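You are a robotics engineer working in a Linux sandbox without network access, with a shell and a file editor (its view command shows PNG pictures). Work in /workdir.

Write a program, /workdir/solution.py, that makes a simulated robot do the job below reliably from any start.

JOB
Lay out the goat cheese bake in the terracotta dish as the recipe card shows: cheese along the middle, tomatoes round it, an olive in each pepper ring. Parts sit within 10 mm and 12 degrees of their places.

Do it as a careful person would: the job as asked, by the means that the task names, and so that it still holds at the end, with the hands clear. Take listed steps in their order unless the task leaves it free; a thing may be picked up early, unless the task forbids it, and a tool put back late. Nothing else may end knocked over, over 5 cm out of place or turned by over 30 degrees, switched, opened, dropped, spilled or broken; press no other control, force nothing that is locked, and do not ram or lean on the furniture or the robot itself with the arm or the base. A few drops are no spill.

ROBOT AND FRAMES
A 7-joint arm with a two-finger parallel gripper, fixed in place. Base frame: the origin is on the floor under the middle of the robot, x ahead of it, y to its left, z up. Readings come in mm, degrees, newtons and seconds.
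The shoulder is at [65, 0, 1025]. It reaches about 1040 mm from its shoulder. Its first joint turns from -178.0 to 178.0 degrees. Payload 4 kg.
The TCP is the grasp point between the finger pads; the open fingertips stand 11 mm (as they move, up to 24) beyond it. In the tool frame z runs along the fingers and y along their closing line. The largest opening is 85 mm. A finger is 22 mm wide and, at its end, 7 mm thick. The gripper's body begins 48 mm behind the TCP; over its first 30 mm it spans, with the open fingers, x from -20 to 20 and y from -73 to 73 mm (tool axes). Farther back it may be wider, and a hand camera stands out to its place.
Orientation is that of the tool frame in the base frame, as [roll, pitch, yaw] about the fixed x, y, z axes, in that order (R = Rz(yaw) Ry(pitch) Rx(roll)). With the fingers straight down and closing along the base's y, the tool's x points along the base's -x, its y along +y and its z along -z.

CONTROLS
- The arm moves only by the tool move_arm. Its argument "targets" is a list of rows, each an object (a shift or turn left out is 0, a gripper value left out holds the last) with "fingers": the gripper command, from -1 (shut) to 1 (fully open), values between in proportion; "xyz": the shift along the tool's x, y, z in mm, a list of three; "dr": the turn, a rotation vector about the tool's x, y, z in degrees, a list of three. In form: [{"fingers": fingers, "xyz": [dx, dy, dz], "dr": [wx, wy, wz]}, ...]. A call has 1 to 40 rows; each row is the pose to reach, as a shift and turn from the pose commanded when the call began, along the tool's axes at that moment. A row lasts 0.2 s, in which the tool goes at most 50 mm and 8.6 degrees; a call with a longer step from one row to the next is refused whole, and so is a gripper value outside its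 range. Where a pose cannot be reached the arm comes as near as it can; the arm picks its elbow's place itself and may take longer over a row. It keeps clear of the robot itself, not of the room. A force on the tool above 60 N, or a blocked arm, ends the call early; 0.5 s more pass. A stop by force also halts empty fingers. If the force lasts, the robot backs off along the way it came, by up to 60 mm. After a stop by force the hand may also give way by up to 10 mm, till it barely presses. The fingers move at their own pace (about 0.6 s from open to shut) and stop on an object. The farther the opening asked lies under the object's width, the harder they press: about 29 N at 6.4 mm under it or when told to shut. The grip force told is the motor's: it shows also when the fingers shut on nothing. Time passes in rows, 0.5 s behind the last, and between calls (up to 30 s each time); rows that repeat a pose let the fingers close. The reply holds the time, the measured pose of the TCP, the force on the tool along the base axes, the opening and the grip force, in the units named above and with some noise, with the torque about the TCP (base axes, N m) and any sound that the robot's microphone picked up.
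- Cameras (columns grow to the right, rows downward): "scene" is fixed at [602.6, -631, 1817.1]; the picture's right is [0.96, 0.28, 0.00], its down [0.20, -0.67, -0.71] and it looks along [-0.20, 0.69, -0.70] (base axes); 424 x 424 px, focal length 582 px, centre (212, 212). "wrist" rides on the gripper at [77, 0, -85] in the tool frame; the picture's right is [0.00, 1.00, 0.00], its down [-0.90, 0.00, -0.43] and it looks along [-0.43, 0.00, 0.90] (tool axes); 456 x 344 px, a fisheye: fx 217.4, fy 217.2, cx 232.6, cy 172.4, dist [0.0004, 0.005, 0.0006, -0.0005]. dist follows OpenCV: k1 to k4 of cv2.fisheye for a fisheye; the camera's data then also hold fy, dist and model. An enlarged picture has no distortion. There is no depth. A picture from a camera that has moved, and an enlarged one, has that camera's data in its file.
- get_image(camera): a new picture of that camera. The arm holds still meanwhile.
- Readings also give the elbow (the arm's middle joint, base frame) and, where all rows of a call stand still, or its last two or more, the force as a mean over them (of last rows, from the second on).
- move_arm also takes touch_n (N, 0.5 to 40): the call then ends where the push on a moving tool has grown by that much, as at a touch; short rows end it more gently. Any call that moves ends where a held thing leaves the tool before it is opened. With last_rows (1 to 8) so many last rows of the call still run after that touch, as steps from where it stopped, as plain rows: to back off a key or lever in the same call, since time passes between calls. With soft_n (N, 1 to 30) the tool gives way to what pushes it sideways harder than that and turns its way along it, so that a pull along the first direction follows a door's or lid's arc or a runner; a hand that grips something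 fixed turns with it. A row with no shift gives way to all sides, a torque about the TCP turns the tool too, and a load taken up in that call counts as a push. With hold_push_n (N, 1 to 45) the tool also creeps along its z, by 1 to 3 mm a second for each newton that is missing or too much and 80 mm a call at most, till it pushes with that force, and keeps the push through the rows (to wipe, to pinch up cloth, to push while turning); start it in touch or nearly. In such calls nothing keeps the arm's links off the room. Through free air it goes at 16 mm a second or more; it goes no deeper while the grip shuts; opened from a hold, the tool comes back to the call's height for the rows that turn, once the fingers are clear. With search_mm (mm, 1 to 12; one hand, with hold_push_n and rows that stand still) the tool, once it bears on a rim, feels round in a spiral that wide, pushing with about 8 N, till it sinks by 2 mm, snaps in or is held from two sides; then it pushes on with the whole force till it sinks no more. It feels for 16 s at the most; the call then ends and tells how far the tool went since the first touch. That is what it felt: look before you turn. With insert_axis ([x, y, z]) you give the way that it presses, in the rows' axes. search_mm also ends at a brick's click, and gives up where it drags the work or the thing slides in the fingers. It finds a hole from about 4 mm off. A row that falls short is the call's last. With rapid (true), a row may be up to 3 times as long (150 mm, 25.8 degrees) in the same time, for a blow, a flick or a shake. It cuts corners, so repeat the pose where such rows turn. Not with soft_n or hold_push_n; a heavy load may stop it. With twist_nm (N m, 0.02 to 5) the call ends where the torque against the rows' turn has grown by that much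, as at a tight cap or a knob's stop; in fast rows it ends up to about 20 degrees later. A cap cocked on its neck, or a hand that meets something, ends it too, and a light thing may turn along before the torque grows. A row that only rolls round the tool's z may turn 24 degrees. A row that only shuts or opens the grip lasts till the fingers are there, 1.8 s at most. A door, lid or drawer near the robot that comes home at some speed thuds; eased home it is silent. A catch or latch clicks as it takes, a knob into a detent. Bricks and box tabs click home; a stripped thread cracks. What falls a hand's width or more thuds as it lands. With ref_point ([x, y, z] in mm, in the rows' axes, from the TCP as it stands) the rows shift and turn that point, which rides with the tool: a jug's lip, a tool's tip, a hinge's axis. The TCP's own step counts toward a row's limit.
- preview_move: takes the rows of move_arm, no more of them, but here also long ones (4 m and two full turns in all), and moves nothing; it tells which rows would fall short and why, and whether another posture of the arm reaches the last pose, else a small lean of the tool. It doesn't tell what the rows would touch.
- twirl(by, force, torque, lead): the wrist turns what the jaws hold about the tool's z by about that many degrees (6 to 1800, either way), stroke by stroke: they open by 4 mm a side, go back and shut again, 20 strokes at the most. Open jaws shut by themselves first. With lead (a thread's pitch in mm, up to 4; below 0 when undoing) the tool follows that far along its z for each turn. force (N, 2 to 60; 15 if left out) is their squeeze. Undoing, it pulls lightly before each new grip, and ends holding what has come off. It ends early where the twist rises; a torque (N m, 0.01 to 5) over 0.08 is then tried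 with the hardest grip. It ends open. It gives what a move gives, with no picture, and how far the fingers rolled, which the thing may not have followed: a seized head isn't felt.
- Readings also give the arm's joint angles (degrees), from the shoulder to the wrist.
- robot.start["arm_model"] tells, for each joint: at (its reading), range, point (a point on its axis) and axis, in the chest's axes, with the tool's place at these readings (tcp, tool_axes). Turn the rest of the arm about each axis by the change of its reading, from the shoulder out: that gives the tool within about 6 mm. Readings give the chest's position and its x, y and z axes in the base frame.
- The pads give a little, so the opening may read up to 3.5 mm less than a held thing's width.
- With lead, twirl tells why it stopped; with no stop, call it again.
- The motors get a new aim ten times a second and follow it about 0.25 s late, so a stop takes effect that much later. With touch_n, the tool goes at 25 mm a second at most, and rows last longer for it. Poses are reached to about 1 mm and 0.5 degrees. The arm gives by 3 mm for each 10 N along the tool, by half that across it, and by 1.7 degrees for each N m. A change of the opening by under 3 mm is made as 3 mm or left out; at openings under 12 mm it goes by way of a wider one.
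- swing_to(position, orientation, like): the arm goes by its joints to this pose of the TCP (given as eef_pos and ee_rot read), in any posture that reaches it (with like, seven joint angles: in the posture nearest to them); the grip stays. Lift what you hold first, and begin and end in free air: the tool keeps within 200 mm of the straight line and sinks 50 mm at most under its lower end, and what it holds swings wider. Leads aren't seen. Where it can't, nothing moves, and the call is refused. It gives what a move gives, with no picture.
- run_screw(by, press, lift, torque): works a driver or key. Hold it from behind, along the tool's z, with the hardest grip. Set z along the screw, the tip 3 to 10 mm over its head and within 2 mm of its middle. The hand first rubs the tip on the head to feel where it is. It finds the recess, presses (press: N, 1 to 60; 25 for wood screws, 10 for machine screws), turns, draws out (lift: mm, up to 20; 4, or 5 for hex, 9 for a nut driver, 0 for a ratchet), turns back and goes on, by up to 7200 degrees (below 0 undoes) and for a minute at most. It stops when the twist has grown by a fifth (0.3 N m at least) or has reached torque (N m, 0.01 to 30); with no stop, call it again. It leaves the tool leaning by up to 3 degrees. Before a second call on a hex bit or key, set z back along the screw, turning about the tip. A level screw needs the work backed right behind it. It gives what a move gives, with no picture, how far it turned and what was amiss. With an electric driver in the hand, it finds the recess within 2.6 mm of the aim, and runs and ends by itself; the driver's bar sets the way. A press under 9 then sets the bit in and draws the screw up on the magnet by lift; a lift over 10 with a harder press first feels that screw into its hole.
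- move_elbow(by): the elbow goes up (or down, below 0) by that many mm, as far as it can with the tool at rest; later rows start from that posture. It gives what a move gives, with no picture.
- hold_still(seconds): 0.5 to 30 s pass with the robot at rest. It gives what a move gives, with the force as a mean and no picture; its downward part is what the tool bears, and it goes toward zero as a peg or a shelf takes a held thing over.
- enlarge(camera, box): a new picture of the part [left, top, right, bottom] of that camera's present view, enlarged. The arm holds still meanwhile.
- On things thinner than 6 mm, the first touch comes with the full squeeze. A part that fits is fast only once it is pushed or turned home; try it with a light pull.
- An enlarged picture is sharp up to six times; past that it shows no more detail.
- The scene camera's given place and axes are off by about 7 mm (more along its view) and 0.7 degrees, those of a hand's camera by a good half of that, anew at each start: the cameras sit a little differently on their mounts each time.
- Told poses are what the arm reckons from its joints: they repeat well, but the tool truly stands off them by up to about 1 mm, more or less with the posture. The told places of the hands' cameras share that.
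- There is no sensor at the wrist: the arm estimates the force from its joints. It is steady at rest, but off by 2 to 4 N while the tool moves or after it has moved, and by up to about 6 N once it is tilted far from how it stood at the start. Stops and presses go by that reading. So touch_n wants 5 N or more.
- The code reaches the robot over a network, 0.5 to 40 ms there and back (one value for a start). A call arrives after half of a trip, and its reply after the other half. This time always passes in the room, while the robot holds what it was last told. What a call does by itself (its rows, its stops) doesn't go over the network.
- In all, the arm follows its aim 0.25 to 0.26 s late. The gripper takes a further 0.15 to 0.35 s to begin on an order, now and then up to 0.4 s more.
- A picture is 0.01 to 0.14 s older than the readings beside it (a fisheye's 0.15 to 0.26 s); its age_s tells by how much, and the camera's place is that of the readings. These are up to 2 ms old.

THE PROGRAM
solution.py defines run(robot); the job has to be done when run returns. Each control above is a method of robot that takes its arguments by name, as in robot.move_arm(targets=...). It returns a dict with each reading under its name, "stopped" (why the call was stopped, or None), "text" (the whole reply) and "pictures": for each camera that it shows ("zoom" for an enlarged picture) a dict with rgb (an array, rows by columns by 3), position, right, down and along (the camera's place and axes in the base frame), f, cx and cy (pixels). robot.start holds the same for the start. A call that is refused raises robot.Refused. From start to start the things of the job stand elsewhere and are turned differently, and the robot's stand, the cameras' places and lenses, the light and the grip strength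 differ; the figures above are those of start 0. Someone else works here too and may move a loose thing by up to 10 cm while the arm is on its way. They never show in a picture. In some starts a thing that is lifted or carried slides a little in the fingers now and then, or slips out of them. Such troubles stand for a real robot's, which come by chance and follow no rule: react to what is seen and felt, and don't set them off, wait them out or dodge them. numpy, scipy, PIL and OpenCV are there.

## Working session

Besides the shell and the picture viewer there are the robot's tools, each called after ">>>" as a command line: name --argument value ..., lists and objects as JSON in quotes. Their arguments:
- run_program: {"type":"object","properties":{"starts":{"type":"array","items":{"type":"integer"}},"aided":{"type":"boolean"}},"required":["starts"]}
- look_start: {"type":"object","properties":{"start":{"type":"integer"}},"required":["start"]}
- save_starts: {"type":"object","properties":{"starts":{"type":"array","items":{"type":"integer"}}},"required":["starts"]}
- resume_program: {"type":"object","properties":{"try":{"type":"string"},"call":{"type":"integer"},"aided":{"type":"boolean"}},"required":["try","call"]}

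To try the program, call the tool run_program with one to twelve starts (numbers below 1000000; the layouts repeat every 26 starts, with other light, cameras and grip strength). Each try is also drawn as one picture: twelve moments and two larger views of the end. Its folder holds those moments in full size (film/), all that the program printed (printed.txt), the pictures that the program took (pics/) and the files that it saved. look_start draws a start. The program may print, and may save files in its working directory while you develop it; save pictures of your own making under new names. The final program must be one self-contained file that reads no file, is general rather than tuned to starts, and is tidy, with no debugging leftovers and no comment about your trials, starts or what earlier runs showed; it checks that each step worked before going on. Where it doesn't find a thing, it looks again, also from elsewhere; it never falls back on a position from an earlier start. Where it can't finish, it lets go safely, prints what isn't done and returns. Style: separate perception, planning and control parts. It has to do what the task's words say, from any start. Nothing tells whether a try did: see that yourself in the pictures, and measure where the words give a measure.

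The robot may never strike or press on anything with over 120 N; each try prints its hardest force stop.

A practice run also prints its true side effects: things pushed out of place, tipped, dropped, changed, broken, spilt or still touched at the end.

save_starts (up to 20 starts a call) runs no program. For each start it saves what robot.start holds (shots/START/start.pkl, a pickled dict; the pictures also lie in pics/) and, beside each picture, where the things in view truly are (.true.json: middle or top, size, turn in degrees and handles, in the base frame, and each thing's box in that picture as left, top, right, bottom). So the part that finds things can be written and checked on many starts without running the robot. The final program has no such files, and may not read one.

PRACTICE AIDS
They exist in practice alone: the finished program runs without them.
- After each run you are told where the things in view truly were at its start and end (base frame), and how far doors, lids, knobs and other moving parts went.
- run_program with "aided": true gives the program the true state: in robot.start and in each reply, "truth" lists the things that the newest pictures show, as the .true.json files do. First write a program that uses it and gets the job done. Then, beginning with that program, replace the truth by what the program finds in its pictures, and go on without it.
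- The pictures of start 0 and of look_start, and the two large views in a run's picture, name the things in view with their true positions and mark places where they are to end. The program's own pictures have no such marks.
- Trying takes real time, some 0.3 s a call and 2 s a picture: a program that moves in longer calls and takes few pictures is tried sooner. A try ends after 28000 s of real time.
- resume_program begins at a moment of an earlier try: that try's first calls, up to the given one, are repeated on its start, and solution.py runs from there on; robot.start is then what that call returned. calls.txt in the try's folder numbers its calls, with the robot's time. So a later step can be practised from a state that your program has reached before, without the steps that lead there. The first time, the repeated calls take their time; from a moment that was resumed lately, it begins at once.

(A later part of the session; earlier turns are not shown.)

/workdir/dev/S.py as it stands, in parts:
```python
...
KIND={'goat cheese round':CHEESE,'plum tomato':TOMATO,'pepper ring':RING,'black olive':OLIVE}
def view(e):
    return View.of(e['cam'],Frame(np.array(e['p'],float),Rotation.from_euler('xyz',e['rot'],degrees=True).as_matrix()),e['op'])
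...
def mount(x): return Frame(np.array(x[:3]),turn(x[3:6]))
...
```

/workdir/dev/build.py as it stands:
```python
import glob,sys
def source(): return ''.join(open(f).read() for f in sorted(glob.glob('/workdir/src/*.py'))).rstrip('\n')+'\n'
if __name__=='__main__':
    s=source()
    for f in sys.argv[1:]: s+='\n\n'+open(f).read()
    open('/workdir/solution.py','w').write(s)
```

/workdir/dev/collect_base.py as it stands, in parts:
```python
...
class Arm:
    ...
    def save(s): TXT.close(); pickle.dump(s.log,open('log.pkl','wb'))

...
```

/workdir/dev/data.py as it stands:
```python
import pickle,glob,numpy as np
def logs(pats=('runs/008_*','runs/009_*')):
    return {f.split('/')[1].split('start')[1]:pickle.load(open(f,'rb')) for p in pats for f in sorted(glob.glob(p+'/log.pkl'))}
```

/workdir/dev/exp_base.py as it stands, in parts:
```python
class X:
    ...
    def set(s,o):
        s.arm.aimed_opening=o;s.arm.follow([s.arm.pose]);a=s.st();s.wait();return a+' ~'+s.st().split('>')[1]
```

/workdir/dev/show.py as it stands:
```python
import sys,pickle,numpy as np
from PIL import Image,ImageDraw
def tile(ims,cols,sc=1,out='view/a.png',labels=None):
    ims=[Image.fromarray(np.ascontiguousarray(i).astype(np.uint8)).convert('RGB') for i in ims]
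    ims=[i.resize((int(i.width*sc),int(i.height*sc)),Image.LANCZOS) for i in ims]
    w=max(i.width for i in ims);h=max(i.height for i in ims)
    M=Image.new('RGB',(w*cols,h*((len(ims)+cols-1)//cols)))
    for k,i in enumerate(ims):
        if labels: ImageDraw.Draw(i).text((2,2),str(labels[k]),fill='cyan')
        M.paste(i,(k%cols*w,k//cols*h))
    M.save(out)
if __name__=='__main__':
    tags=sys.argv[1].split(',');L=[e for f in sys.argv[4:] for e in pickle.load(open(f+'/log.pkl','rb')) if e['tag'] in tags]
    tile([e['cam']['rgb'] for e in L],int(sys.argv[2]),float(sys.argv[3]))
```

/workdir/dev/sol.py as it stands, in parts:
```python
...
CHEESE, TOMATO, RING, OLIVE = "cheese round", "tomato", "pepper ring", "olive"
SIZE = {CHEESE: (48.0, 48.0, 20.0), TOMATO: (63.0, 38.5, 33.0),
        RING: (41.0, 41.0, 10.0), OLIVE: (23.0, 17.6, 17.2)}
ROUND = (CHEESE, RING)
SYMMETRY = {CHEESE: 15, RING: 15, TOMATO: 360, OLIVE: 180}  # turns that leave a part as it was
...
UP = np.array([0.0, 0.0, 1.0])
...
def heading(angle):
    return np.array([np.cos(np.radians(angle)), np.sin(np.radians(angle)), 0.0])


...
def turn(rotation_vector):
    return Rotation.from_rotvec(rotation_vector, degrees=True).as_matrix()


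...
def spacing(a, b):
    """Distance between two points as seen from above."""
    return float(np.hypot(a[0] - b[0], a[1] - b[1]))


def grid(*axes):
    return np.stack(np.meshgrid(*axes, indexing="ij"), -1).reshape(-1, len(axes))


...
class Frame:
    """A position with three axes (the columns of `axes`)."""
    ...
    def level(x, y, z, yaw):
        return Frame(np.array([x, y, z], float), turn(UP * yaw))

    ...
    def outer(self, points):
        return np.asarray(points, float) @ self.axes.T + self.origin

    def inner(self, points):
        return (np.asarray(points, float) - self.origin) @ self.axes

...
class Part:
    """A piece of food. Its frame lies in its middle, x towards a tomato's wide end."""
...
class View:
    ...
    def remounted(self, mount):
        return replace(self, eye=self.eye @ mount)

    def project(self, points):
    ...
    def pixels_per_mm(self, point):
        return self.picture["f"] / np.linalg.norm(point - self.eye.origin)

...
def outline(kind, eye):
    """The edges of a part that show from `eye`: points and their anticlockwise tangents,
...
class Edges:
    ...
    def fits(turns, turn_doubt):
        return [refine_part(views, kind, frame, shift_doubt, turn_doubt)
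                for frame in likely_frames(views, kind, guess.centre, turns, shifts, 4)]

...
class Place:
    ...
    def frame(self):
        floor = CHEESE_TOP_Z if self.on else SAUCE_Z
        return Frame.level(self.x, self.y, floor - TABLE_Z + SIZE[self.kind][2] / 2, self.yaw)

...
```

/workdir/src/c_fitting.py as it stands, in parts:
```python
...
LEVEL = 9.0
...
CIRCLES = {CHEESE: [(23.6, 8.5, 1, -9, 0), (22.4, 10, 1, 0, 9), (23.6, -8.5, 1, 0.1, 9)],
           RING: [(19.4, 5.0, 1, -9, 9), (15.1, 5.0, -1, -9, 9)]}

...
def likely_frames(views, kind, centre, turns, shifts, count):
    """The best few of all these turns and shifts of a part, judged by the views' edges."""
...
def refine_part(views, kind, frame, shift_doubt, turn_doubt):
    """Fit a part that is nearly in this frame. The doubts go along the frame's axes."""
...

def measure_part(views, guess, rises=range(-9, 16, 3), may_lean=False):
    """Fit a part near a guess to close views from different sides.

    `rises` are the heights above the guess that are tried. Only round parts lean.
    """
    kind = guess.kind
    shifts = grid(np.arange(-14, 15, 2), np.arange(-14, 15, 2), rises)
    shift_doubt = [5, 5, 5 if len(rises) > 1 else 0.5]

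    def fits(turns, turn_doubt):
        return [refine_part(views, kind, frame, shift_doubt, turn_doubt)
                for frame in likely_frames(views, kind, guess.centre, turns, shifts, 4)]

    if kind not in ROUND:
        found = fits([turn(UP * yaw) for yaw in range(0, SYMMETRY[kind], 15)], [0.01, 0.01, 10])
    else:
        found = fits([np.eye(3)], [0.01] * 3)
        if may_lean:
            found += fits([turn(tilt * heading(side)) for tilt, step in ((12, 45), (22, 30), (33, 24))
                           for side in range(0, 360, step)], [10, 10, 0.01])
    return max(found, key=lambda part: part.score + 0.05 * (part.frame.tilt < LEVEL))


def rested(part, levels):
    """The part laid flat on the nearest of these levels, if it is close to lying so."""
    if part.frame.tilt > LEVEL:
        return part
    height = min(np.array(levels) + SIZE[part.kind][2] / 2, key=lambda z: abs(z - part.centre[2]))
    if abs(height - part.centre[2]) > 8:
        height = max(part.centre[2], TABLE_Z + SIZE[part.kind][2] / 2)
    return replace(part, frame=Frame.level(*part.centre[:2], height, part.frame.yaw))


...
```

```bash
cd /workdir && ls runs | tail -30; ls runs/025_start0; ls dev; cat dev/t_plan.py; cat dev/S.py; cat dev/t_none.py
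```

```text
019_start18
020_start15
021_start15
022_start15
022_start7
023_start15
023_start26
023_start27
023_start28
023_start29
023_start30
023_start31
023_start32
023_start33
023_start34
024_start15
024_start26
024_start28
025_start0
025_start1
025_start15
025_start18
025_start2
025_start20
025_start3
025_start7
026_start1
027_start1
028_start1
029_start1
calls.txt
film
film.png
fits.pkl
log.pkl
pics
printed.txt
solution.py
trace.txt
S.py
_card.py
build.py
cal.pkl
cal0.py
cal1.py
card.py
card2.py
card3.py
card4.py
card5.py
collect_base.py
collect_run.py
data.py
exp1.py
exp10.py
exp11.py
exp12.py
exp2.py
exp3.py
exp4.py
exp5.py
exp6.py
exp7.py
exp8.py
exp9.py
exp_base.py
grips.py
holds.py
lib.py
mont.py
pic.py
rimp.py
rimv.py
shape.py
shim.py
show.py
sol.py
spk.py
src_v1
stats.py
t_cal.py
t_can.py
t_dbg.py
t_find.py
t_fit.py
t_map.py
t_moved.py
t_none.py
t_ol.py
t_ol2.py
t_ol3.py
t_oli.py
t_over.py
t_plan.py
t_reach.py
t_rect.py
tile.py
tomfit.py
tr.py
from S import *
import json
for s in range(26):
    st=pickle.load(open('shots/%d/start.pkl'%s,'rb'));T=json.load(open('shots/%d/pics/000_scene.true.json'%s))
    T=T if isinstance(T,list) else [v for v in T.values() if isinstance(v,list) and v and isinstance(v[0],dict)][0]
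    card=find_card(View.of(st['pictures']['scene']));t=T[0];w=card.yaw-55;dish=Frame.level(*t['centre'][:2],740,w+wrap(t['yaw']-w,180))
    tool=Frame(np.array(st['eef_pos']),Rotation.from_euler('xyz',st['ee_rot'],degrees=True).as_matrix());seat=tool.inverse()@View.of(st['pictures']['wrist']).eye
    P=[Part(KIND[t['name']],Frame.level(*t['centre'],t['yaw'])) for t in T if t['name'] in KIND]
    c=Cook.__new__(Cook);c.card=card;c.dish=dish;c.board=None;c.placed={};c.shunned=[];c.vacated=[];c.loose={};out=[];t0=time.time()
    for pl in recipe():
        p=next(p for p in P if p.kind==pl.kind);P.remove(p);ar=c.around();G=c.goals(pl)
        try: d=VIEW_DISTANCE[p.kind];plan_view(seat,p.centre+d*UP,p.centre,ar,baseline=.42*d);g=(dish@pl.frame).origin;plan_view(seat,g+d*UP,g,ar,baseline=.42*d)
        except Trouble: out.append('NOVIEW')
        q=plan_transfer(p,G,ar);o='%s%.0f'%(pl.kind[0],q.cost)
        if q.cost>16: o+='>%.0f'%plan_detour(p,c.free_spots(p),G,ar).cost
        elif pl.kind==TOMATO and s<2: o+='(%.1f %.1f)'%(pl.error((dish.inverse()@q.result.frame))[0],ar.room(q.put.outer(hand_points(42.5))))
        out.append(o);c.placed[pl]=Part(pl.kind,pl.frame);c.vacated.append(np.r_[p.centre[:2],p.foot])
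    print(s,*out,'%.0fs'%(time.time()-t0),flush=True)
import sys;sys.path.insert(0,'/workdir/dev')
import build,types,pickle,time
open('/workdir/dev/sol.py','w').write(build.source())
from sol import *
import sol
from data import logs
from show import tile
KIND={'goat cheese round':CHEESE,'plum tomato':TOMATO,'pepper ring':RING,'black olive':OLIVE}
def view(e):
    return View.of(e['cam'],Frame(np.array(e['p'],float),Rotation.from_euler('xyz',e['rot'],degrees=True).as_matrix()),e['op'])
def cardof(L):
    c=L[0]['card'];return Frame.level(c[0],c[1],743,np.degrees(c[2]))
def mount(x): return Frame(np.array(x[:3]),turn(x[3:6]))
np.set_printoptions(linewidth=200,suppress=True)
from S import *
fr=lambda f:None if f is None else Frame(*f)
pp=lambda p:Part(p[0],fr(p[1]),p[2])
for d in sys.argv[1:]:
    seen=set()
    for P in pickle.load(open('runs/%s/fits.pkl'%d,'rb'))['plans']:
        part=pp(P['part']);G=[(fr(g),c) for g,c in P['goals']];ar=Surroundings(fr(P['card']),fr(P['dish']),fr(P['board']),tuple(map(pp,P['placed'])),tuple(map(pp,P['loose'])),tuple(map(fr,P['shunned'])))
        key=(part.kind,*(G[0][0].origin/15).round())
        if key in seen: continue
        q=plan_transfer(part,G,ar)
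        if q.cost<16: continue
        seen.add(key);gs=grips(part.kind,False)
        pick=min(best_pose(part.kind,part.frame,g,8,ar)[0] for g in gs);put=min(best_pose(part.kind,f,g,4,ar)[0] for g in gs for f,c in G)
        print(d,round(P['t']),part.kind,part.centre.round(),'cost %.0f pick %.0f put %.0f'%(q.cost,pick,put),'goal',ar.dish.inner(G[0][0].origin).round())
        if put>10: print('   placed',[(p.kind[:3],*ar.dish.inner(p.centre).round().tolist(),round(p.frame.tilt)) for p in ar.placed if spacing(p.centre,G[0][0].origin)<80],'loose',[(p.kind[:3],*ar.dish.inner(p.centre).round().tolist()) for p in ar.loose])
```

```bash
cd /workdir && cat dev/exp_base.py; cat dev/exp12.py; cat dev/tr.py; cat dev/pic.py; cat dev/t_ol3.py; cat dev/t_ol.py
```

```text
class X:
    def __init__(s,robot):
        s.r=robot;s.arm=Arm(robot);s.around=Surroundings(Frame.level(5000,5000,0,45));s.truth=robot.start.get('truth');np.set_printoptions(suppress=True,precision=1)
    def see(s):
        s.truth=s.r.get_image(camera='wrist')['truth']
    def thing(s,name,near):
        return min((t for t in s.truth if name in t['name']),key=lambda t:spacing(t['centre'],near))
    def down(s,xy,z,yaw,period=180,bias=0):
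        b=bearing(np.array([xy[0],xy[1],0])-SHOULDER)+bias
        return Frame(np.array([xy[0],xy[1],z],float),pointing(b+wrap(yaw-b,period),np.zeros(3)))
    def go(s,p): s.arm.travel(p,s.around)
    def st(s):
        r=s.arm.reading;return '%.1f>%.1f:%.1f%s'%(s.arm.aimed_opening,r['opening'],r['gripper_force'],'!' if r['stopped'] else '')
    def wait(s,t=1.0):
        s.arm.reading=s.r.hold_still(seconds=t)
    def set(s,o):
        s.arm.aimed_opening=o;s.arm.follow([s.arm.pose]);a=s.st();s.wait();return a+' ~'+s.st().split('>')[1]
def run(robot):
    x=X(robot);arm=x.arm;arm.rise(1075)
    card=find_card(View.of(robot.start['pictures']['scene']));x.around=Surroundings(card)
    T=robot.start['truth'];log=open('trace.txt','w')
    def say(*a): print(*a,file=log,flush=True)
    def rows(ops,dz=0,**k):
        t0=arm.reading['clock'];arm.aimed_opening=ops[-1]
        arm.reading=r=robot.move_arm(targets=[{'fingers':o/42.5-1,'xyz':[0,0,-dz*(i+1)]} for i,o in enumerate(ops)],**k)
        return '%.1fs %.1f:%.0f%s'%(r['clock']-t0,r['opening'],r['gripper_force'],'!'*bool(r['stopped']))
    def look(t,w):
        arm.rise(850);arm.aimed_opening=w
        for _ in range(2):
            x.go(x.down(t['centre'],850,t['yaw']));x.see();t=x.thing(t['name'],t['centre'])
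        return t
    def now(name,c): return np.array(min((t for t in arm.reading['truth'] if name in t['name']),key=lambda t:spacing(t['centre'],c))['centre'],float)
    near=lambda name:sorted((t for t in T if name in t['name'] and t['tilt']<5),key=lambda t:abs(spacing(t['centre'],SHOULDER)-520))
    d=near('dish')[0];mid=np.array(d['centre'],float);axis=heading(d['yaw'])
    ch=look(near('cheese')[0],64);arm.slide(x.down(ch['centre'],ch['foot_top_z'][0]+5+fingertip(48),ch['yaw']),8);rows([45]*3);arm.rise(850)
    x.go(x.down(mid,850,0));arm.slide(x.down(mid,SAUCE_Z+5.3+fingertip(48),0),8);rows([60]*3);arm.rise(850);c=mid
    for op in (37,20,55):
      for sense in (1,-1):
        n=axis*sense;out=[];arm.aimed_opening=op
        for h in (19,17,15,13,11,9,6,3) if op==37 else (17,13,9,4):
            if h==(19 if op==37 else 17):
                arm.rise(835);x.see();c=np.array(x.thing('cheese',c)['centre'],float)
                x.go(x.down(c-n*(24+20+op/2),835,bearing(n)+90));x.see()
            p=x.down(c-n*(24+20+op/2),SAUCE_Z+h+fingertip(op),bearing(n)+90);arm.slide(p,6)
            arm.slide(p.shifted(n*10),3);arm.slide(p.shifted(n*17),1);x.wait(.5);e=now('cheese',c)
            out.append('%d:%.1f(%.0f)'%(20-h,(e-arm.pose.origin)@n-24-arm.opening/2,(e-c)@n));c=e
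            arm.slide(p.shifted(n*5),5)
        say('open',op,'sense',sense,'side %.0f'%(arm.pose.axes[:,1]@n),*out)
    arm.rise(850)
import sys,re
d,a,b=sys.argv[1],float(sys.argv[2]),float(sys.argv[3])
for l in open(f'/workdir/runs/{d}/trace.txt'):
    t=float(l.split()[0])
    if a<=t<=b and not re.search(r'find_parts|recheck_part| pic ' if len(sys.argv)<5 else sys.argv[4],l):
        l=re.sub(r'F \[[^,]*, [^,]*, ([^\]]*)\]',r'Fz\1',l);l=re.sub(r' j7 \S+','',l);l=re.sub(r' +',' ',l).replace('move_arm','mv').replace('hold_still 0','hs').replace(', ',' ')
        print(l.rstrip()[:170])
import sys,pickle,numpy as np,cv2
sys.path.insert(0,'/workdir/dev')
from PIL import Image
d=sys.argv[1];L=pickle.load(open(f'/workdir/runs/{d}/log.pkl','rb'))
cols=int(sys.argv[2]);S=int(sys.argv[3]);idx=[]
for a in sys.argv[4:]:
    idx+= [int(a)] if a.isdigit() else [i for i,e in enumerate(L) if e['tag']==a]
rows=(len(idx)+cols-1)//cols
W=np.zeros((rows*S,cols*S,3),np.uint8)
for k,i in enumerate(idx):
    im=L[i]['cam']['rgb'];s=S/max(im.shape[:2]);im=cv2.resize(im,None,fx=s,fy=s,interpolation=cv2.INTER_AREA if s<1 else cv2.INTER_CUBIC)[:S,:S].copy()
    cv2.putText(im,f"{i} {L[i]['tag']}",(3,14),0,.45,(255,255,0),1)
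    W[k//cols*S:k//cols*S+im.shape[0],k%cols*S:k%cols*S+im.shape[1]]=im
Image.fromarray(W).save('/workdir/view/a.png')
from S import *
import glob
from multiprocessing import Pool
C=[]
for d in sorted(glob.glob(sys.argv[1])):
    L=pickle.load(open(d+'/log.pkl','rb'));F=pickle.load(open(d+'/fits.pkl','rb'))['fits']
    for name,idx,kind,g0,ga,r0,ra,sc in F:
        if kind==OLIVE and name=='measure_part' and sc>.4:
            T=[t for t in L[idx[-1]]['truth'] or [] if 'olive' in t['name']]
            if not T: continue
            t=min(T,key=lambda t:np.linalg.norm(r0-t['centre']))
            if spacing(r0,t['centre'])>8: continue
            C.append(('ring '+L[idx[0]]['tag'] if t['centre'][2]>775 else 'loose',[L[i] for i in idx],Frame(g0,ga),t))
del L
base=sol.SKINS[OLIVE].copy()
def one(a):
    (tag,E,g,t),ins,faint,shrink=a
    sol.INSIDE[OLIVE]=ins;sol.FAINT_EDGE[OLIVE]=faint;sol.SKINS[OLIVE]=base*(1-shrink*(tag!='loose')/np.array([11.5,8.8,8.6]))
    V=[view(e).remounted(mount(e['mount'])) for e in E]
    p=measure_part(V,Part(OLIVE,Frame.level(*g.origin[:2],t['centre'][2] if tag!='loose' else g.origin[2],0)),**({'rises':[0]} if tag!='loose' else {}))
    return abs(wrap(p.frame.yaw-t['yaw'],180)),spacing(p.centre,t['centre']),p.score
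cv2.setNumThreads(0)
with Pool(6) as P:
  for ins,faint,shrink in eval(sys.argv[2]):
    R=np.array(P.map(one,[(c,ins,faint,shrink) for c in C]));s=''
    for tag in sorted({c[0] for c in C}):
        r=R[[c[0]==tag for c in C]];s+=' | %s %d y%s xy%.1f s%s'%(tag[:8],len(r),np.percentile(r[:,0],[50,90,100]).round(),np.percentile(r[:,1],90),np.percentile(r[:,2],[0,50]).round(2))
    print(ins,faint,shrink,s,flush=True)
from S import *
import glob
from PIL import Image
C=[]
for d in sorted(glob.glob(sys.argv[1])):
    L=pickle.load(open(d+'/log.pkl','rb'));F=pickle.load(open(d+'/fits.pkl','rb'))['fits']
    for name,idx,kind,g0,ga,r0,ra,sc in F:
        if kind==OLIVE and name=='measure_part' and L[idx[0]]['tag']=='inspect' and sc>.45:
            T=[t for t in L[idx[-1]]['truth'] or [] if 'olive' in t['name']]
            if not T: continue
            t=min(T,key=lambda t:np.linalg.norm(r0-t['centre']));f=Frame(r0,ra)
            C.append((d[-2:],L[idx[0]],L[idx[1]],f,t,sc))
print(len(C));rng=np.random.default_rng(1);S=160;W=np.zeros((4*S,10*S,3),np.uint8)
for k,i in enumerate(rng.choice(len(C),20,replace=False)):
    d,a,b,f,t,sc=C[i];tf=Frame.level(*f.origin,t['yaw'])
    for j,e in enumerate((a,b)):
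        v=view(e).remounted(mount(e['mount']));c=v.project(f.origin);s=S/(44*v.pixels_per_mm(f.origin))
        M=np.array([[s,0,S/2-s*c[0]],[0,s,S/2-s*c[1]]]);im=cv2.warpAffine((255*(e['cam']['rgb']/255)**.7).astype(np.uint8),M,(S,S),flags=cv2.INTER_CUBIC)
        for fr,col in((f,(255,255,0)),(tf,(0,255,255))):
            for sg in (1,-1):
                p=(v.project(fr.outer([[sg*13,0,0],[sg*20,0,0]]))*s+M[:,2]).astype(int);cv2.line(im,tuple(p[0]),tuple(p[1]),col,1)
        if j==0: cv2.putText(im,'%s e%.0f t%.0f s%.2f'%(d,wrap(f.yaw-t['yaw'],180),t['tilt'],sc),(2,12),0,.4,(255,0,255),1)
        W[k//5*S:k//5*S+S,(k%5*2+j)*S:(k%5*2+j+1)*S]=im
Image.fromarray(W).save('view/a.png')
```

```bash
cd /workdir && ls -d runs/*/fits.pkl | tr '\n' ' '; cat > dev/t_ring.py <<'E'
from S import *
import glob
from PIL import Image
def cases(pats,kind0):
    C=[]
    for pat in pats:
      for d in sorted(glob.glob(pat)):
        try: L=pickle.load(open(d+'/log.pkl','rb'));F=pickle.load(open(d+'/fits.pkl','rb'))['fits']
        except Exception: continue
        for name,idx,kind,g0,ga,r0,ra,sc in F:
            if kind==kind0 and name=='measure_part' and sc>.35 and None not in idx:
                T=[t for t in L[idx[-1]]['truth'] or [] if KIND.get(t['name'])==kind]
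                if not T: continue
                t=min(T,key=lambda t:np.linalg.norm(r0-t['centre']))
                if spacing(r0,t['centre'])>12: continue
                C.append(dict(run=d[5:],tag=L[idx[0]]['tag'],E=[L[i] for i in idx],g=(g0,ga),r=(r0,ra),t=t,sc=sc))
    return C
if __name__=='__main__':
    for kind in SIZE:
        C=cases(['runs/013_*','runs/025_*'],kind);pickle.dump(C,open('/tmp/cases_%s.pkl'%kind[:3],'wb'))
        for tag in sorted({c['tag'] for c in C}):
            e=np.array([c['r'][0]-c['t']['centre'] for c in C if c['tag']==tag]);print(kind,tag,len(e),'z',np.percentile(e[:,2],[0,10,50,90,100]).round(1),'xy',np.percentile(np.hypot(*e.T[:2]),[50,90,100]).round(1))
E
python3 dev/t_ring.py
```

```text
runs/010_start0/fits.pkl runs/011_start0/fits.pkl runs/013_start0/fits.pkl runs/013_start1/fits.pkl runs/013_start15/fits.pkl runs/013_start18/fits.pkl runs/013_start3/fits.pkl runs/013_start7/fits.pkl runs/025_start0/fits.pkl runs/025_start1/fits.pkl runs/025_start15/fits.pkl runs/025_start18/fits.pkl runs/025_start2/fits.pkl runs/025_start20/fits.pkl runs/025_start3/fits.pkl runs/025_start7/fits.pkl cheese round check_dish 32 z [-7.3 -2.5  0.4  0.8  1. ] xy [1.6 3.  4.6]
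cheese round inspect 80 z [-7.  -2.7  0.3  1.   1.8] xy [1.1 2.1 2.8]
cheese round view_dish 114 z [-1.   0.1  0.6 10.3 15.1] xy [1.1 2.1 6.5]
tomato check_dish 48 z [-1.2 -0.9 -0.6 -0.2  0.2] xy [1.  2.1 2.9]
tomato inspect 190 z [-9.6 -2.   0.4  1.3  2.8] xy [1.6 2.8 4. ]
tomato view_dish 51 z [-6.7 -1.  -0.6 -0.1  0. ] xy [1.2 1.8 2.7]
pepper ring check_dish 20 z [-1.4 -0.8  0.2  0.7  0.9] xy [0.8 1.9 2.4]
pepper ring inspect 74 z [-14.4 -11.7  -1.5   0.4   2.8] xy [1.  1.8 3. ]
pepper ring view_dish 22 z [-1.6 -0.3  0.3  0.6  0.9] xy [1.  1.9 2.7]
olive check_dish 43 z [-1.3 -0.9  0.1  0.5  0.8] xy [1.7 3.1 5.9]
olive inspect 123 z [-6.1 -1.   0.3  1.1  1.6] xy [1.4 2.6 5.3]
```

```bash
cd /workdir && cat > dev/t_ring2.py <<'E'
from S import *
from PIL import Image
C=[c for c in pickle.load(open('/tmp/cases_%s.pkl'%sys.argv[1],'rb')) if c['tag']=='inspect']
kind={k[:3]:k for k in SIZE}[sys.argv[1]]
C.sort(key=lambda c:c['r'][0][2]-c['t']['centre'][2])
seen=set();D=[]
for c in C:
    k=(c['run'],*np.round(np.array(c['t']['centre'])/10))
    if k not in seen: seen.add(k);D.append(c)
print(len(D),[(c['run'],round(c['r'][0][2]-c['t']['centre'][2]),round(c['t']['centre'][2]),round(c['t']['tilt'])) for c in D])
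S=260;W=np.zeros((4*S,6*S,3),np.uint8)
for k,c in enumerate(D[:8]+D[-4:]):
    f=Frame(*c['r']);t=c['t']
    for j,e in enumerate(c['E']):
        v=view(e).remounted(mount(e['mount']));m=v.project(f.origin);s=S/(1.5*SIZE[kind][0]*v.pixels_per_mm(f.origin))
        M=np.array([[s,0,S/2-s*m[0]],[0,s,S/2-s*m[1]]]);im=cv2.warpAffine(e['cam']['rgb'],M,(S,S),flags=cv2.INTER_CUBIC)
        for fr,col in((f,(255,0,0)),(Frame.level(*t['centre'],t['yaw']),(0,0,255))):
            pts,_=outline(kind,fr.inner(v.eye.origin))
            for p in (v.project(fr.outer(pts))*s+M[:,2]).astype(int): cv2.circle(im,tuple(p),1,col,-1)
        if j==0: cv2.putText(im,'%s dz%.0f t%.0f/%.0f s%.2f'%(c['run'],f.origin[2]-t['centre'][2],t['tilt'],f.tilt,c['sc']),(2,12),0,.4,(255,0,255),1)
        W[k//3*S:k//3*S+S,(k%3*2+j)*S:(k%3*2+j+1)*S]=im
Image.fromarray(W).save('view/a.png')
E
python3 dev/t_ring2.py pep
```

```text
44 [('025_start0', -14, 757, 0), ('025_start20', -14, 757, 0), ('025_start15', -13, 757, 0), ('025_start7', -12, 757, 0), ('025_start20', -12, 757, 0), ('013_start1', -2, 745, 0), ('025_start1', -2, 745, 0), ('025_start0', -2, 745, 0), ('013_start0', -2, 745, 0), ('025_start0', -1, 745, 0), ('013_start18', -1, 754, 27), ('013_start15', -1, 757, 0), ('025_start20', -1, 753, 24), ('013_start7', -1, 757, 0), ('013_start0', -1, 745, 0), ('013_start7', -1, 757, 0), ('013_start15', -1, 757, 0), ('025_start1', -1, 745, 0), ('013_start3', -1, 752, 21), ('025_start7', -1, 757, 0), ('013_start18', -1, 745, 0), ('025_start3', -1, 752, 21), ('025_start7', -1, 757, 0), ('025_start3', -1, 745, 0), ('025_start1', -1, 745, 0), ('025_start20', -1, 745, 0), ('013_start1', -1, 745, 0), ('025_start3', -1, 757, 0), ('013_start3', 0, 757, 0), ('013_start3', 0, 745, 0), ('025_start2', 0, 745, 0), ('025_start15',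 0, 757, 0), ('013_start7', 0, 757, 0), ('025_start2', 0, 745, 0), ('013_start15', 0, 745, 0), ('025_start18', 0, 745, 0), ('025_start2', 0, 745, 0), ('013_start18', 0, 745, 0), ('025_start3', 1, 745, 0), ('025_start18', 1, 754, 27), ('013_start0', 1, 757, 0), ('025_start18', 1, 745, 0), ('025_start15', 2, 745, 0), ('013_start1', 3, 745, 0)]
```

View /workdir/view/a.png

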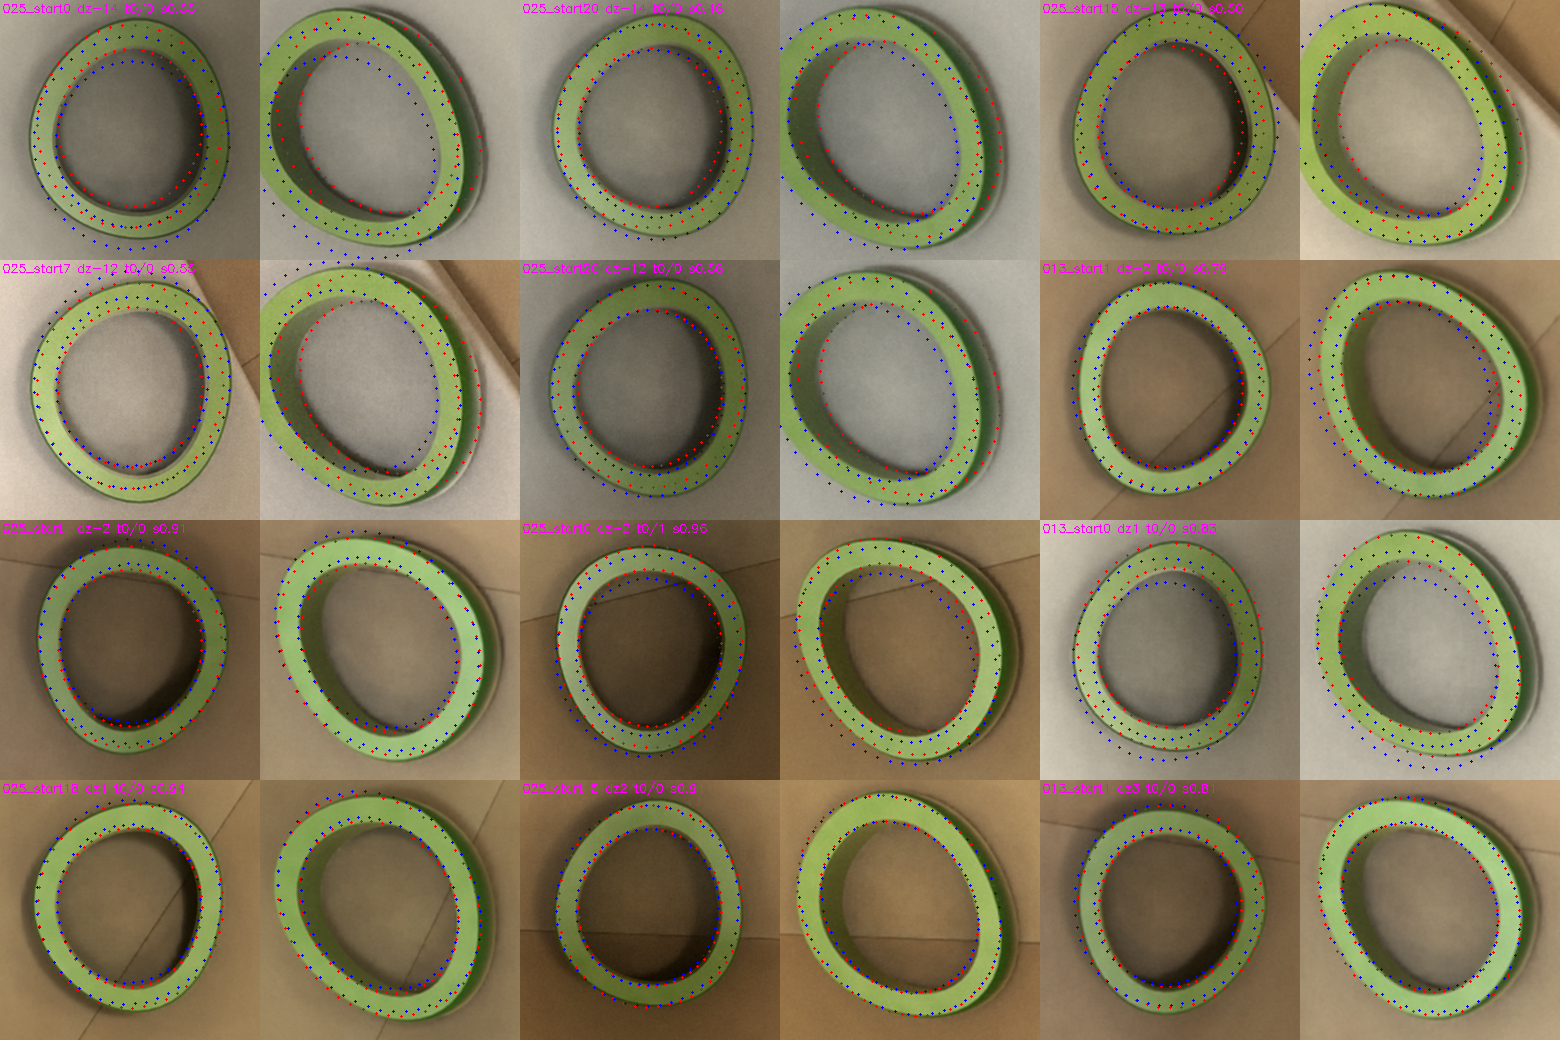

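```bash
cd /workdir && python3 - <<'E'
import re
p='src/c_fitting.py';s=open(p).read()
s=s.replace("""           RING: [(19.4, 5.0, 1, -9, 9), (15.1, 5.0, -1, -9, 9)]}""","""           RING: [(19.4, 5.0, 1, -9, 9), (15.1, 5.0, -1, -9, 9),
                  (20.3, -4.5, 1, 0.2, 9), (15.1, -5.0, -1, -9, -0.25)]}""")
old=s[s.index("def measure_part("):s.index("def rested(")]
new='''def measure_part(views, guess, rises=range(-9, 16, 3), may_lean=False):
    """Fit a part near a guess to close views from different sides.

    `rises` are the heights above the guess that are tried. Only round parts lean.
    """
    kind, steps = guess.kind, np.arange(-14, 15, 2)
    shift_doubt = [5, 5, 5 if len(rises) > 1 else 0.5]

    def fits(turns, turn_doubt, rises):
        frames = likely_frames(views, kind, guess.centre, turns, grid(steps, steps, rises), 4)
        return [refine_part(views, kind, frame, shift_doubt, turn_doubt) for frame in frames]

    if kind not in ROUND:
        turns = [turn(UP * yaw) for yaw in range(0, SYMMETRY[kind], 15)]
        found = fits(turns, [0.01, 0.01, 10], rises)
    else:
        found = [fits([np.eye(3)], [0.01] * 3, rises[k:k + 3])[0] for k in range(0, len(rises), 3)]
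        if may_lean:
            turns = [turn(tilt * heading(side)) for tilt, step in ((12, 45), (22, 30), (33, 24))
                     for side in range(0, 360, step)]
            found += fits(turns, [10, 10, 0.01], rises)
    return max(found, key=lambda part: part.score + 0.05 * (part.frame.tilt < LEVEL))


'''
s=s.replace(old,new);open(p,'w').write(s)
E
cat > dev/t_refit.py <<'E'
from S import *
from multiprocessing import Pool
kind={k[:3]:k for k in SIZE}[sys.argv[1]]
C=[c for c in pickle.load(open('/tmp/cases_%s.pkl'%sys.argv[1],'rb')) if c['tag']=='inspect']
seen=set();D=[]
for c in C:
    k=(c['run'],*np.round(np.array(c['t']['centre'])/10))
    if k not in seen: seen.add(k);D.append(c)
def one(c):
    V=[view(e).remounted(mount(e['mount'])) for e in c['E']];t=c['t']
    p=measure_part(V,Part(kind,Frame(*c['g'])),may_lean=t['tilt']>3 or int(t['centre'][0])%2==0)
    return (*(p.centre-t['centre']),p.frame.tilt-t['tilt'],p.score,t['centre'][2],t['tilt'])
cv2.setNumThreads(0)
with Pool(2) as P: R=np.array(P.map(one,D))
print(len(R),'z',np.percentile(R[:,2],[0,10,50,90,100]).round(1),'xy',np.percentile(np.hypot(*R.T[:2]),[50,90,100]).round(1),'tilt',np.percentile(R[:,3],[0,10,50,90,100]).round(),'score',np.percentile(R[:,4],[0,10,50]).round(2))
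for c,r in zip(D,R):
    if abs(r[2])>3.5 or abs(r[3])>7 or r[4]<.55: print(c['run'],r.round(2))
E
time python3 dev/t_refit.py pep; time python3 dev/t_refit.py che;  time python3 dev/t_refit.py tom
```

```text
44 z [-2.3 -1.5 -0.5  0.7  2.5] xy [0.9 1.9 2.8] tilt [-1.  0.  0.  1.  3.] score [0.69 0.79 0.86]
51 z [-3.2 -2.6 -0.1  1.2 12.3] xy [1.  1.8 2.9] tilt [-6.  0.  0.  5. 13.] score [0.74 0.77 0.85]
013_start15 [ -0.2    0.92   3.02  12.73   0.78 761.     0.  ]
025_start20 [  1.18   0.39  12.32   3.36   0.75 761.     0.  ]
93 z [-4.6 -2.6 -0.6  0.9  2.6] xy [1.1 1.9 3.9] tilt [-64.   0.   0.   0.   0.] score [0.43 0.55 0.67]
013_start0 [  1.03   0.66  -1.32   0.     0.48 760.     0.  ]
013_start1 [  0.08  -0.8   -4.6    0.     0.55 768.     0.  ]
013_start15 [  0.35   0.63  -1.87   0.     0.53 760.     0.  ]
013_start15 [  0.1    1.08   1.05   0.     0.54 760.     0.  ]
013_start15 [  1.03   0.39  -0.46   0.     0.51 760.     0.  ]
013_start15 [ -0.58   3.86   0.74  -1.     0.43 756.     1.  ]
013_start3 [  2.45  -1.02   1.33   0.     0.55 760.     0.  ]
025_start2 [ -1.59  -0.84  -2.85   0.     0.51 760.     0.  ]
025_start2 [  1.1   -2.33  -3.04 -64.     0.61 771.    64.  ]
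025_start3 [  2.84  -0.95   1.42   0.     0.54 760.     0.  ]
real	0m29.714s
user	0m55.126s
sys	0m1.412s

real	0m21.757s
user	0m40.828s
sys	0m0.746s

real	0m21.028s
user	0m38.570s
sys	0m1.239s
```

```bash
cd /workdir && python3 dev/t_ring2.py che
```

```text
51 [('025_start15', -7, 762, 0), ('025_start2', -6, 762, 0), ('025_start20', -5, 762, 0), ('025_start1', -4, 762, 0), ('025_start2', -3, 762, 0), ('025_start2', -3, 762, 0), ('013_start15', -3, 750, 0), ('025_start18', -3, 762, 0), ('013_start18', -3, 762, 0), ('025_start3', -2, 757, 19), ('013_start3', -2, 757, 19), ('025_start15', -2, 750, 0), ('025_start7', -1, 756, 16), ('025_start0', -1, 762, 0), ('013_start15', -1, 762, 0), ('013_start0', -1, 750, 0), ('025_start15', -1, 750, 0), ('025_start0', -1, 750, 0), ('025_start0', -1, 750, 0), ('013_start18', -1, 750, 0), ('013_start7', -1, 756, 16), ('025_start18', 0, 750, 0), ('013_start1', 0, 762, 0), ('025_start1', 0, 750, 0), ('013_start1', 0, 750, 0), ('013_start1', 0, 750, 0), ('013_start3', 0, 750, 0), ('013_start3', 0, 750, 0), ('013_start0', 0, 750, 0), ('025_start1', 0, 761, 0), ('025_start20', 0, 750, 0), ('013_start7', 0, 750, 0), ('025_start7', 0, 750, 0), ('025_start15', 0, 761, 0), ('013_start0', 0, 762, 0), ('025_start20', 0, 761, 0), ('025_start3', 0, 750, 0), ('013_start15', 0, 761, 0), ('025_start1', 0, 750, 0), ('025_start3', 0, 750, 0), ('025_start3', 0, 750, 0), ('025_start2', 1, 761, 0), ('025_start18', 1, 750, 0), ('025_start2', 1, 761, 0), ('025_start7', 1, 750, 0), ('013_start7', 1, 750, 0), ('013_start15', 1, 750, 0), ('025_start7', 1, 750, 0), ('025_start20', 1, 750, 0), ('025_start1', 1, 761, 0), ('013_start18', 2, 750, 0)]
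```

View /workdir/view/a.png

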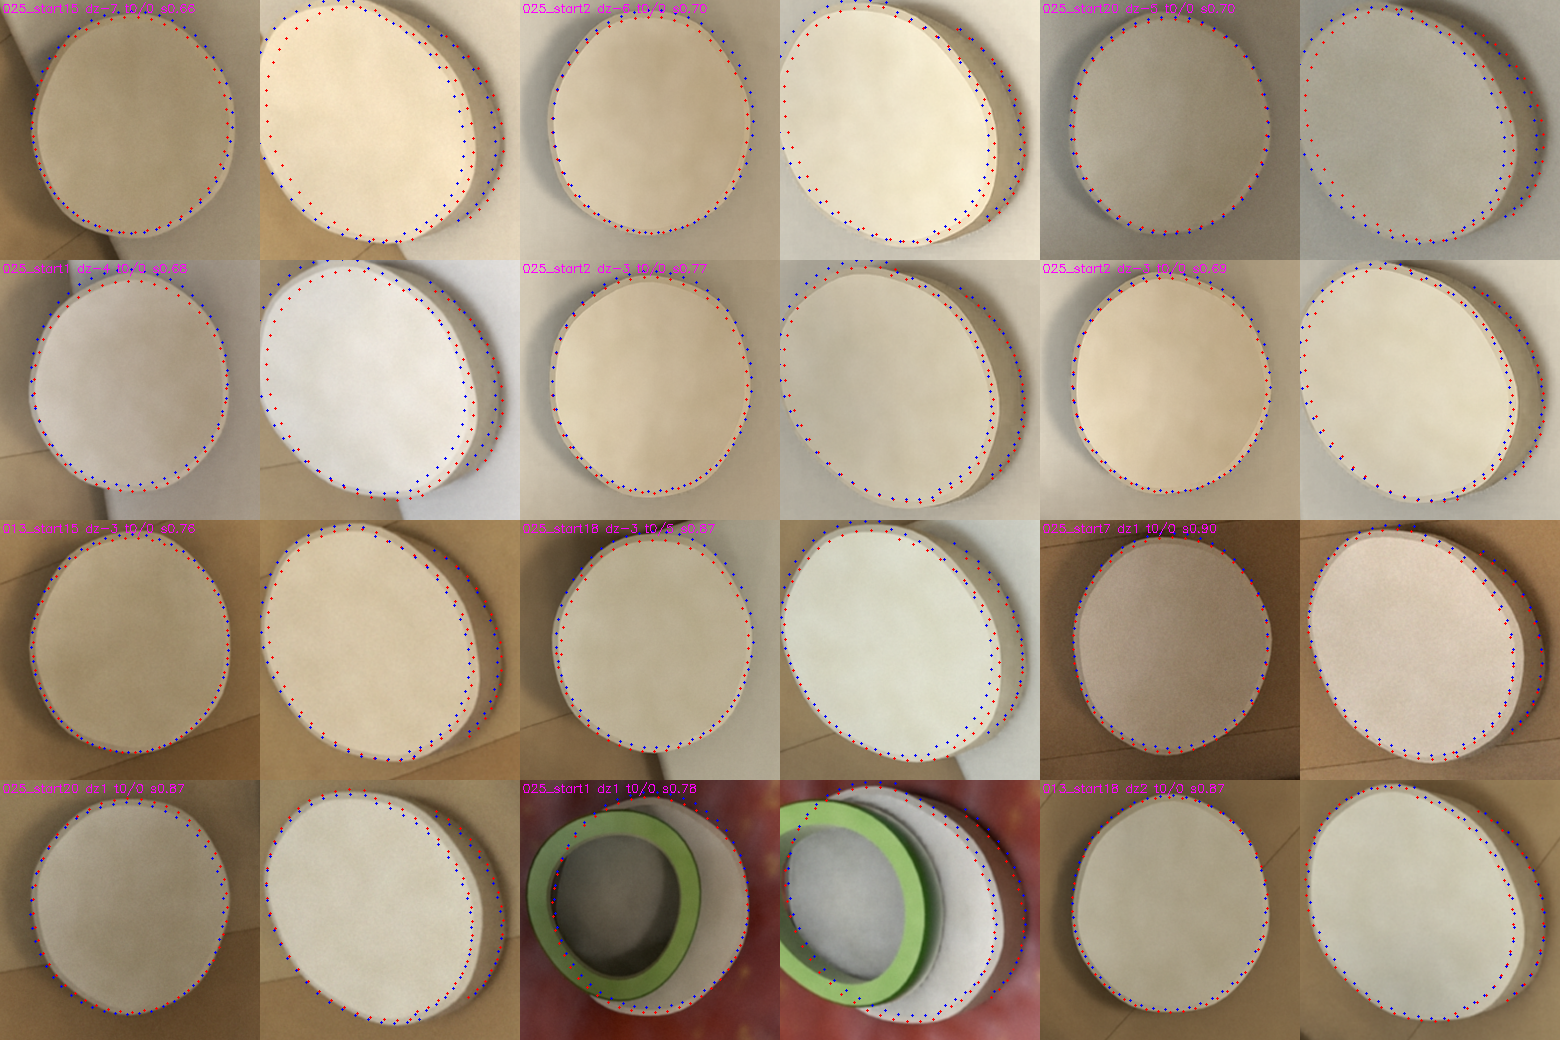

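```bash
cd /workdir && for r in 0 1 2 3 7 15 18 20; do echo "== $r"; grep -E "TROUBLE|left the tool" runs/025_start$r/trace.txt | sed -E 's/#[0-9]+ move_arm [0-9]+ +//; s/F \[[^]]*\]//; s/ j7 [^ ]+//' | cut -c1-150 | awk '{k=$2$3$4$5$6$7$8; if(k!=p)print; p=k}' | head -12; done
```

```text
== 0
 466.4 TROUBLE no room or reach to move the pepper ring
 691.9   [380.0, 462.0, 805.6]  op 13.7/13.0 g 1.4 stopped in row 3: the held thing left the tool; the commande HELD [-0.   0.  25.6] yaw 3 tilt 98
 697.0 TROUBLE the fingers did not get hold of the olive
== 1
 217.0 TROUBLE the tomato slipped out
 242.1 TROUBLE the fingers did not get hold of the tomato
 280.9 TROUBLE no room or reach to move the tomato
== 2
 216.2   [384.5, 523.9, 836.2]  op 33.3/33.1 g 0.0 stopped in row 18: the held thing left the tool; the command 
 220.0 TROUBLE stopped on the way: stopped in row 18: the held thing left the tool; the commanded pose is now the measured one
 246.0 TROUBLE the fingers did not get hold of the tomato
== 3
 104.2   [340.1, 293.0, 829.5]  op 44.3/45.0 g 0.0 stopped in row 7: the held thing left the tool; the commande 
 108.3 TROUBLE stopped on the way: stopped in row 7: the held thing left the tool; the commanded pose is now the measured one
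 473.1 TROUBLE the pepper ring has moved
== 7
  70.6 TROUBLE the fingers did not get hold of the cheese round
 472.1 TROUBLE no room or reach to move the pepper ring
== 15
 257.6   [93.7, 616.6, 783.5]  op 34.0/33.1 g 3.1 stopped in row 4: the held thing left the tool; the commande HELD [ 1.2 -0.8 21.5] yaw -1 tilt 9
 307.4 TROUBLE the tomato has moved
 525.6 TROUBLE no room or reach to move the pepper ring
== 18
== 20
 485.2 TROUBLE no room or reach to move the pepper ring
 693.4 TROUBLE the fingers did not get hold of the pepper ring
 706.1 TROUBLE no room or reach to move the pepper ring
```

```bash
cd /workdir && grep -E "FILL|RESULT|TROUBLE" runs/025_start20/trace.txt | cut -c1-90 | awk '{k=$2$3$4$5$6$7$8; c[k]++; if(c[k]<3)print}' | head -70; cat runs/025_start20/printed.txt | tail -5 | cut -c1-300
```

```text
  34.4 ==== FILL cheese round at (-60, 0) in the dish
  80.2 RESULT cheese round at (-60, 0) in the dish [0.7 0. ]
  80.2 ==== FILL cheese round at (0, 0) in the dish
 113.6 RESULT cheese round at (0, 0) in the dish [0.2 0. ]
 113.6 ==== FILL cheese round at (60, 0) in the dish
 148.9 RESULT cheese round at (60, 0) in the dish [0.4 0. ]
 148.9 ==== FILL tomato at (-74, 51) in the dish
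 188.2 RESULT tomato at (-74, 51) in the dish [0.8 3.4]
 188.2 ==== FILL tomato at (74, 51) in the dish
 232.5 RESULT tomato at (74, 51) in the dish [4.9 1.4]
 232.5 ==== FILL tomato at (0, 61) in the dish
 271.1 RESULT tomato at (0, 61) in the dish [2.3 2.3]
 271.1 ==== FILL tomato at (-74, -51) in the dish
 321.7 RESULT tomato at (-74, -51) in the dish [1.2 4.2]
 321.7 ==== FILL tomato at (74, -51) in the dish
 359.6 RESULT tomato at (74, -51) in the dish [1.6 0.8]
 359.6 ==== FILL tomato at (0, -61) in the dish
 399.6 RESULT tomato at (0, -61) in the dish [1.8 3.9]
 399.6 ==== FILL pepper ring at (-60, 0) in the dish
 435.5 RESULT pepper ring at (-60, 0) in the dish [0.6 0. ]
 435.5 ==== FILL cheese round at (-60, 0) in the dish
 440.7 RESULT cheese round at (-60, 0) in the dish [3.2 0. ]
 440.7 ==== FILL pepper ring at (0, 0) in the dish
 475.2 RESULT pepper ring at (0, 0) in the dish [0.6 0. ]
 480.6 ==== FILL pepper ring at (60, 0) in the dish
 485.2 TROUBLE no room or reach to move the pepper ring
 497.0 ==== FILL pepper ring at (60, 0) in the dish
 501.6 TROUBLE no room or reach to move the pepper ring
 693.4 TROUBLE the fingers did not get hold of the pepper ring
 712.8 ==== FILL olive at (-60, 0) in the dish
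 749.0 RESULT olive at (-60, 0) in the dish [11.  0.]
 749.0 ==== FILL olive at (-60, 0) in the dish
 753.6 RESULT olive at (-60, 0) in the dish [0.8 4.6]
 753.6 ==== FILL olive at (0, 0) in the dish
 787.7 RESULT olive at (0, 0) in the dish None
 787.7 ==== FILL olive at (0, 0) in the dish
 824.4 RESULT olive at (0, 0) in the dish [5.7 0. ]
Trying again: no room or reach to move the pepper ring.
Trying again: no room or reach to move the pepper ring.
Trying again: the fingers did not get hold of the pepper ring.
Trying again: no room or reach to move the pepper ring.
Not done: cheese round at (-60, 0) in the dish; pepper ring at (60, 0) in the dish; olive at (60, 0) in the dish
```

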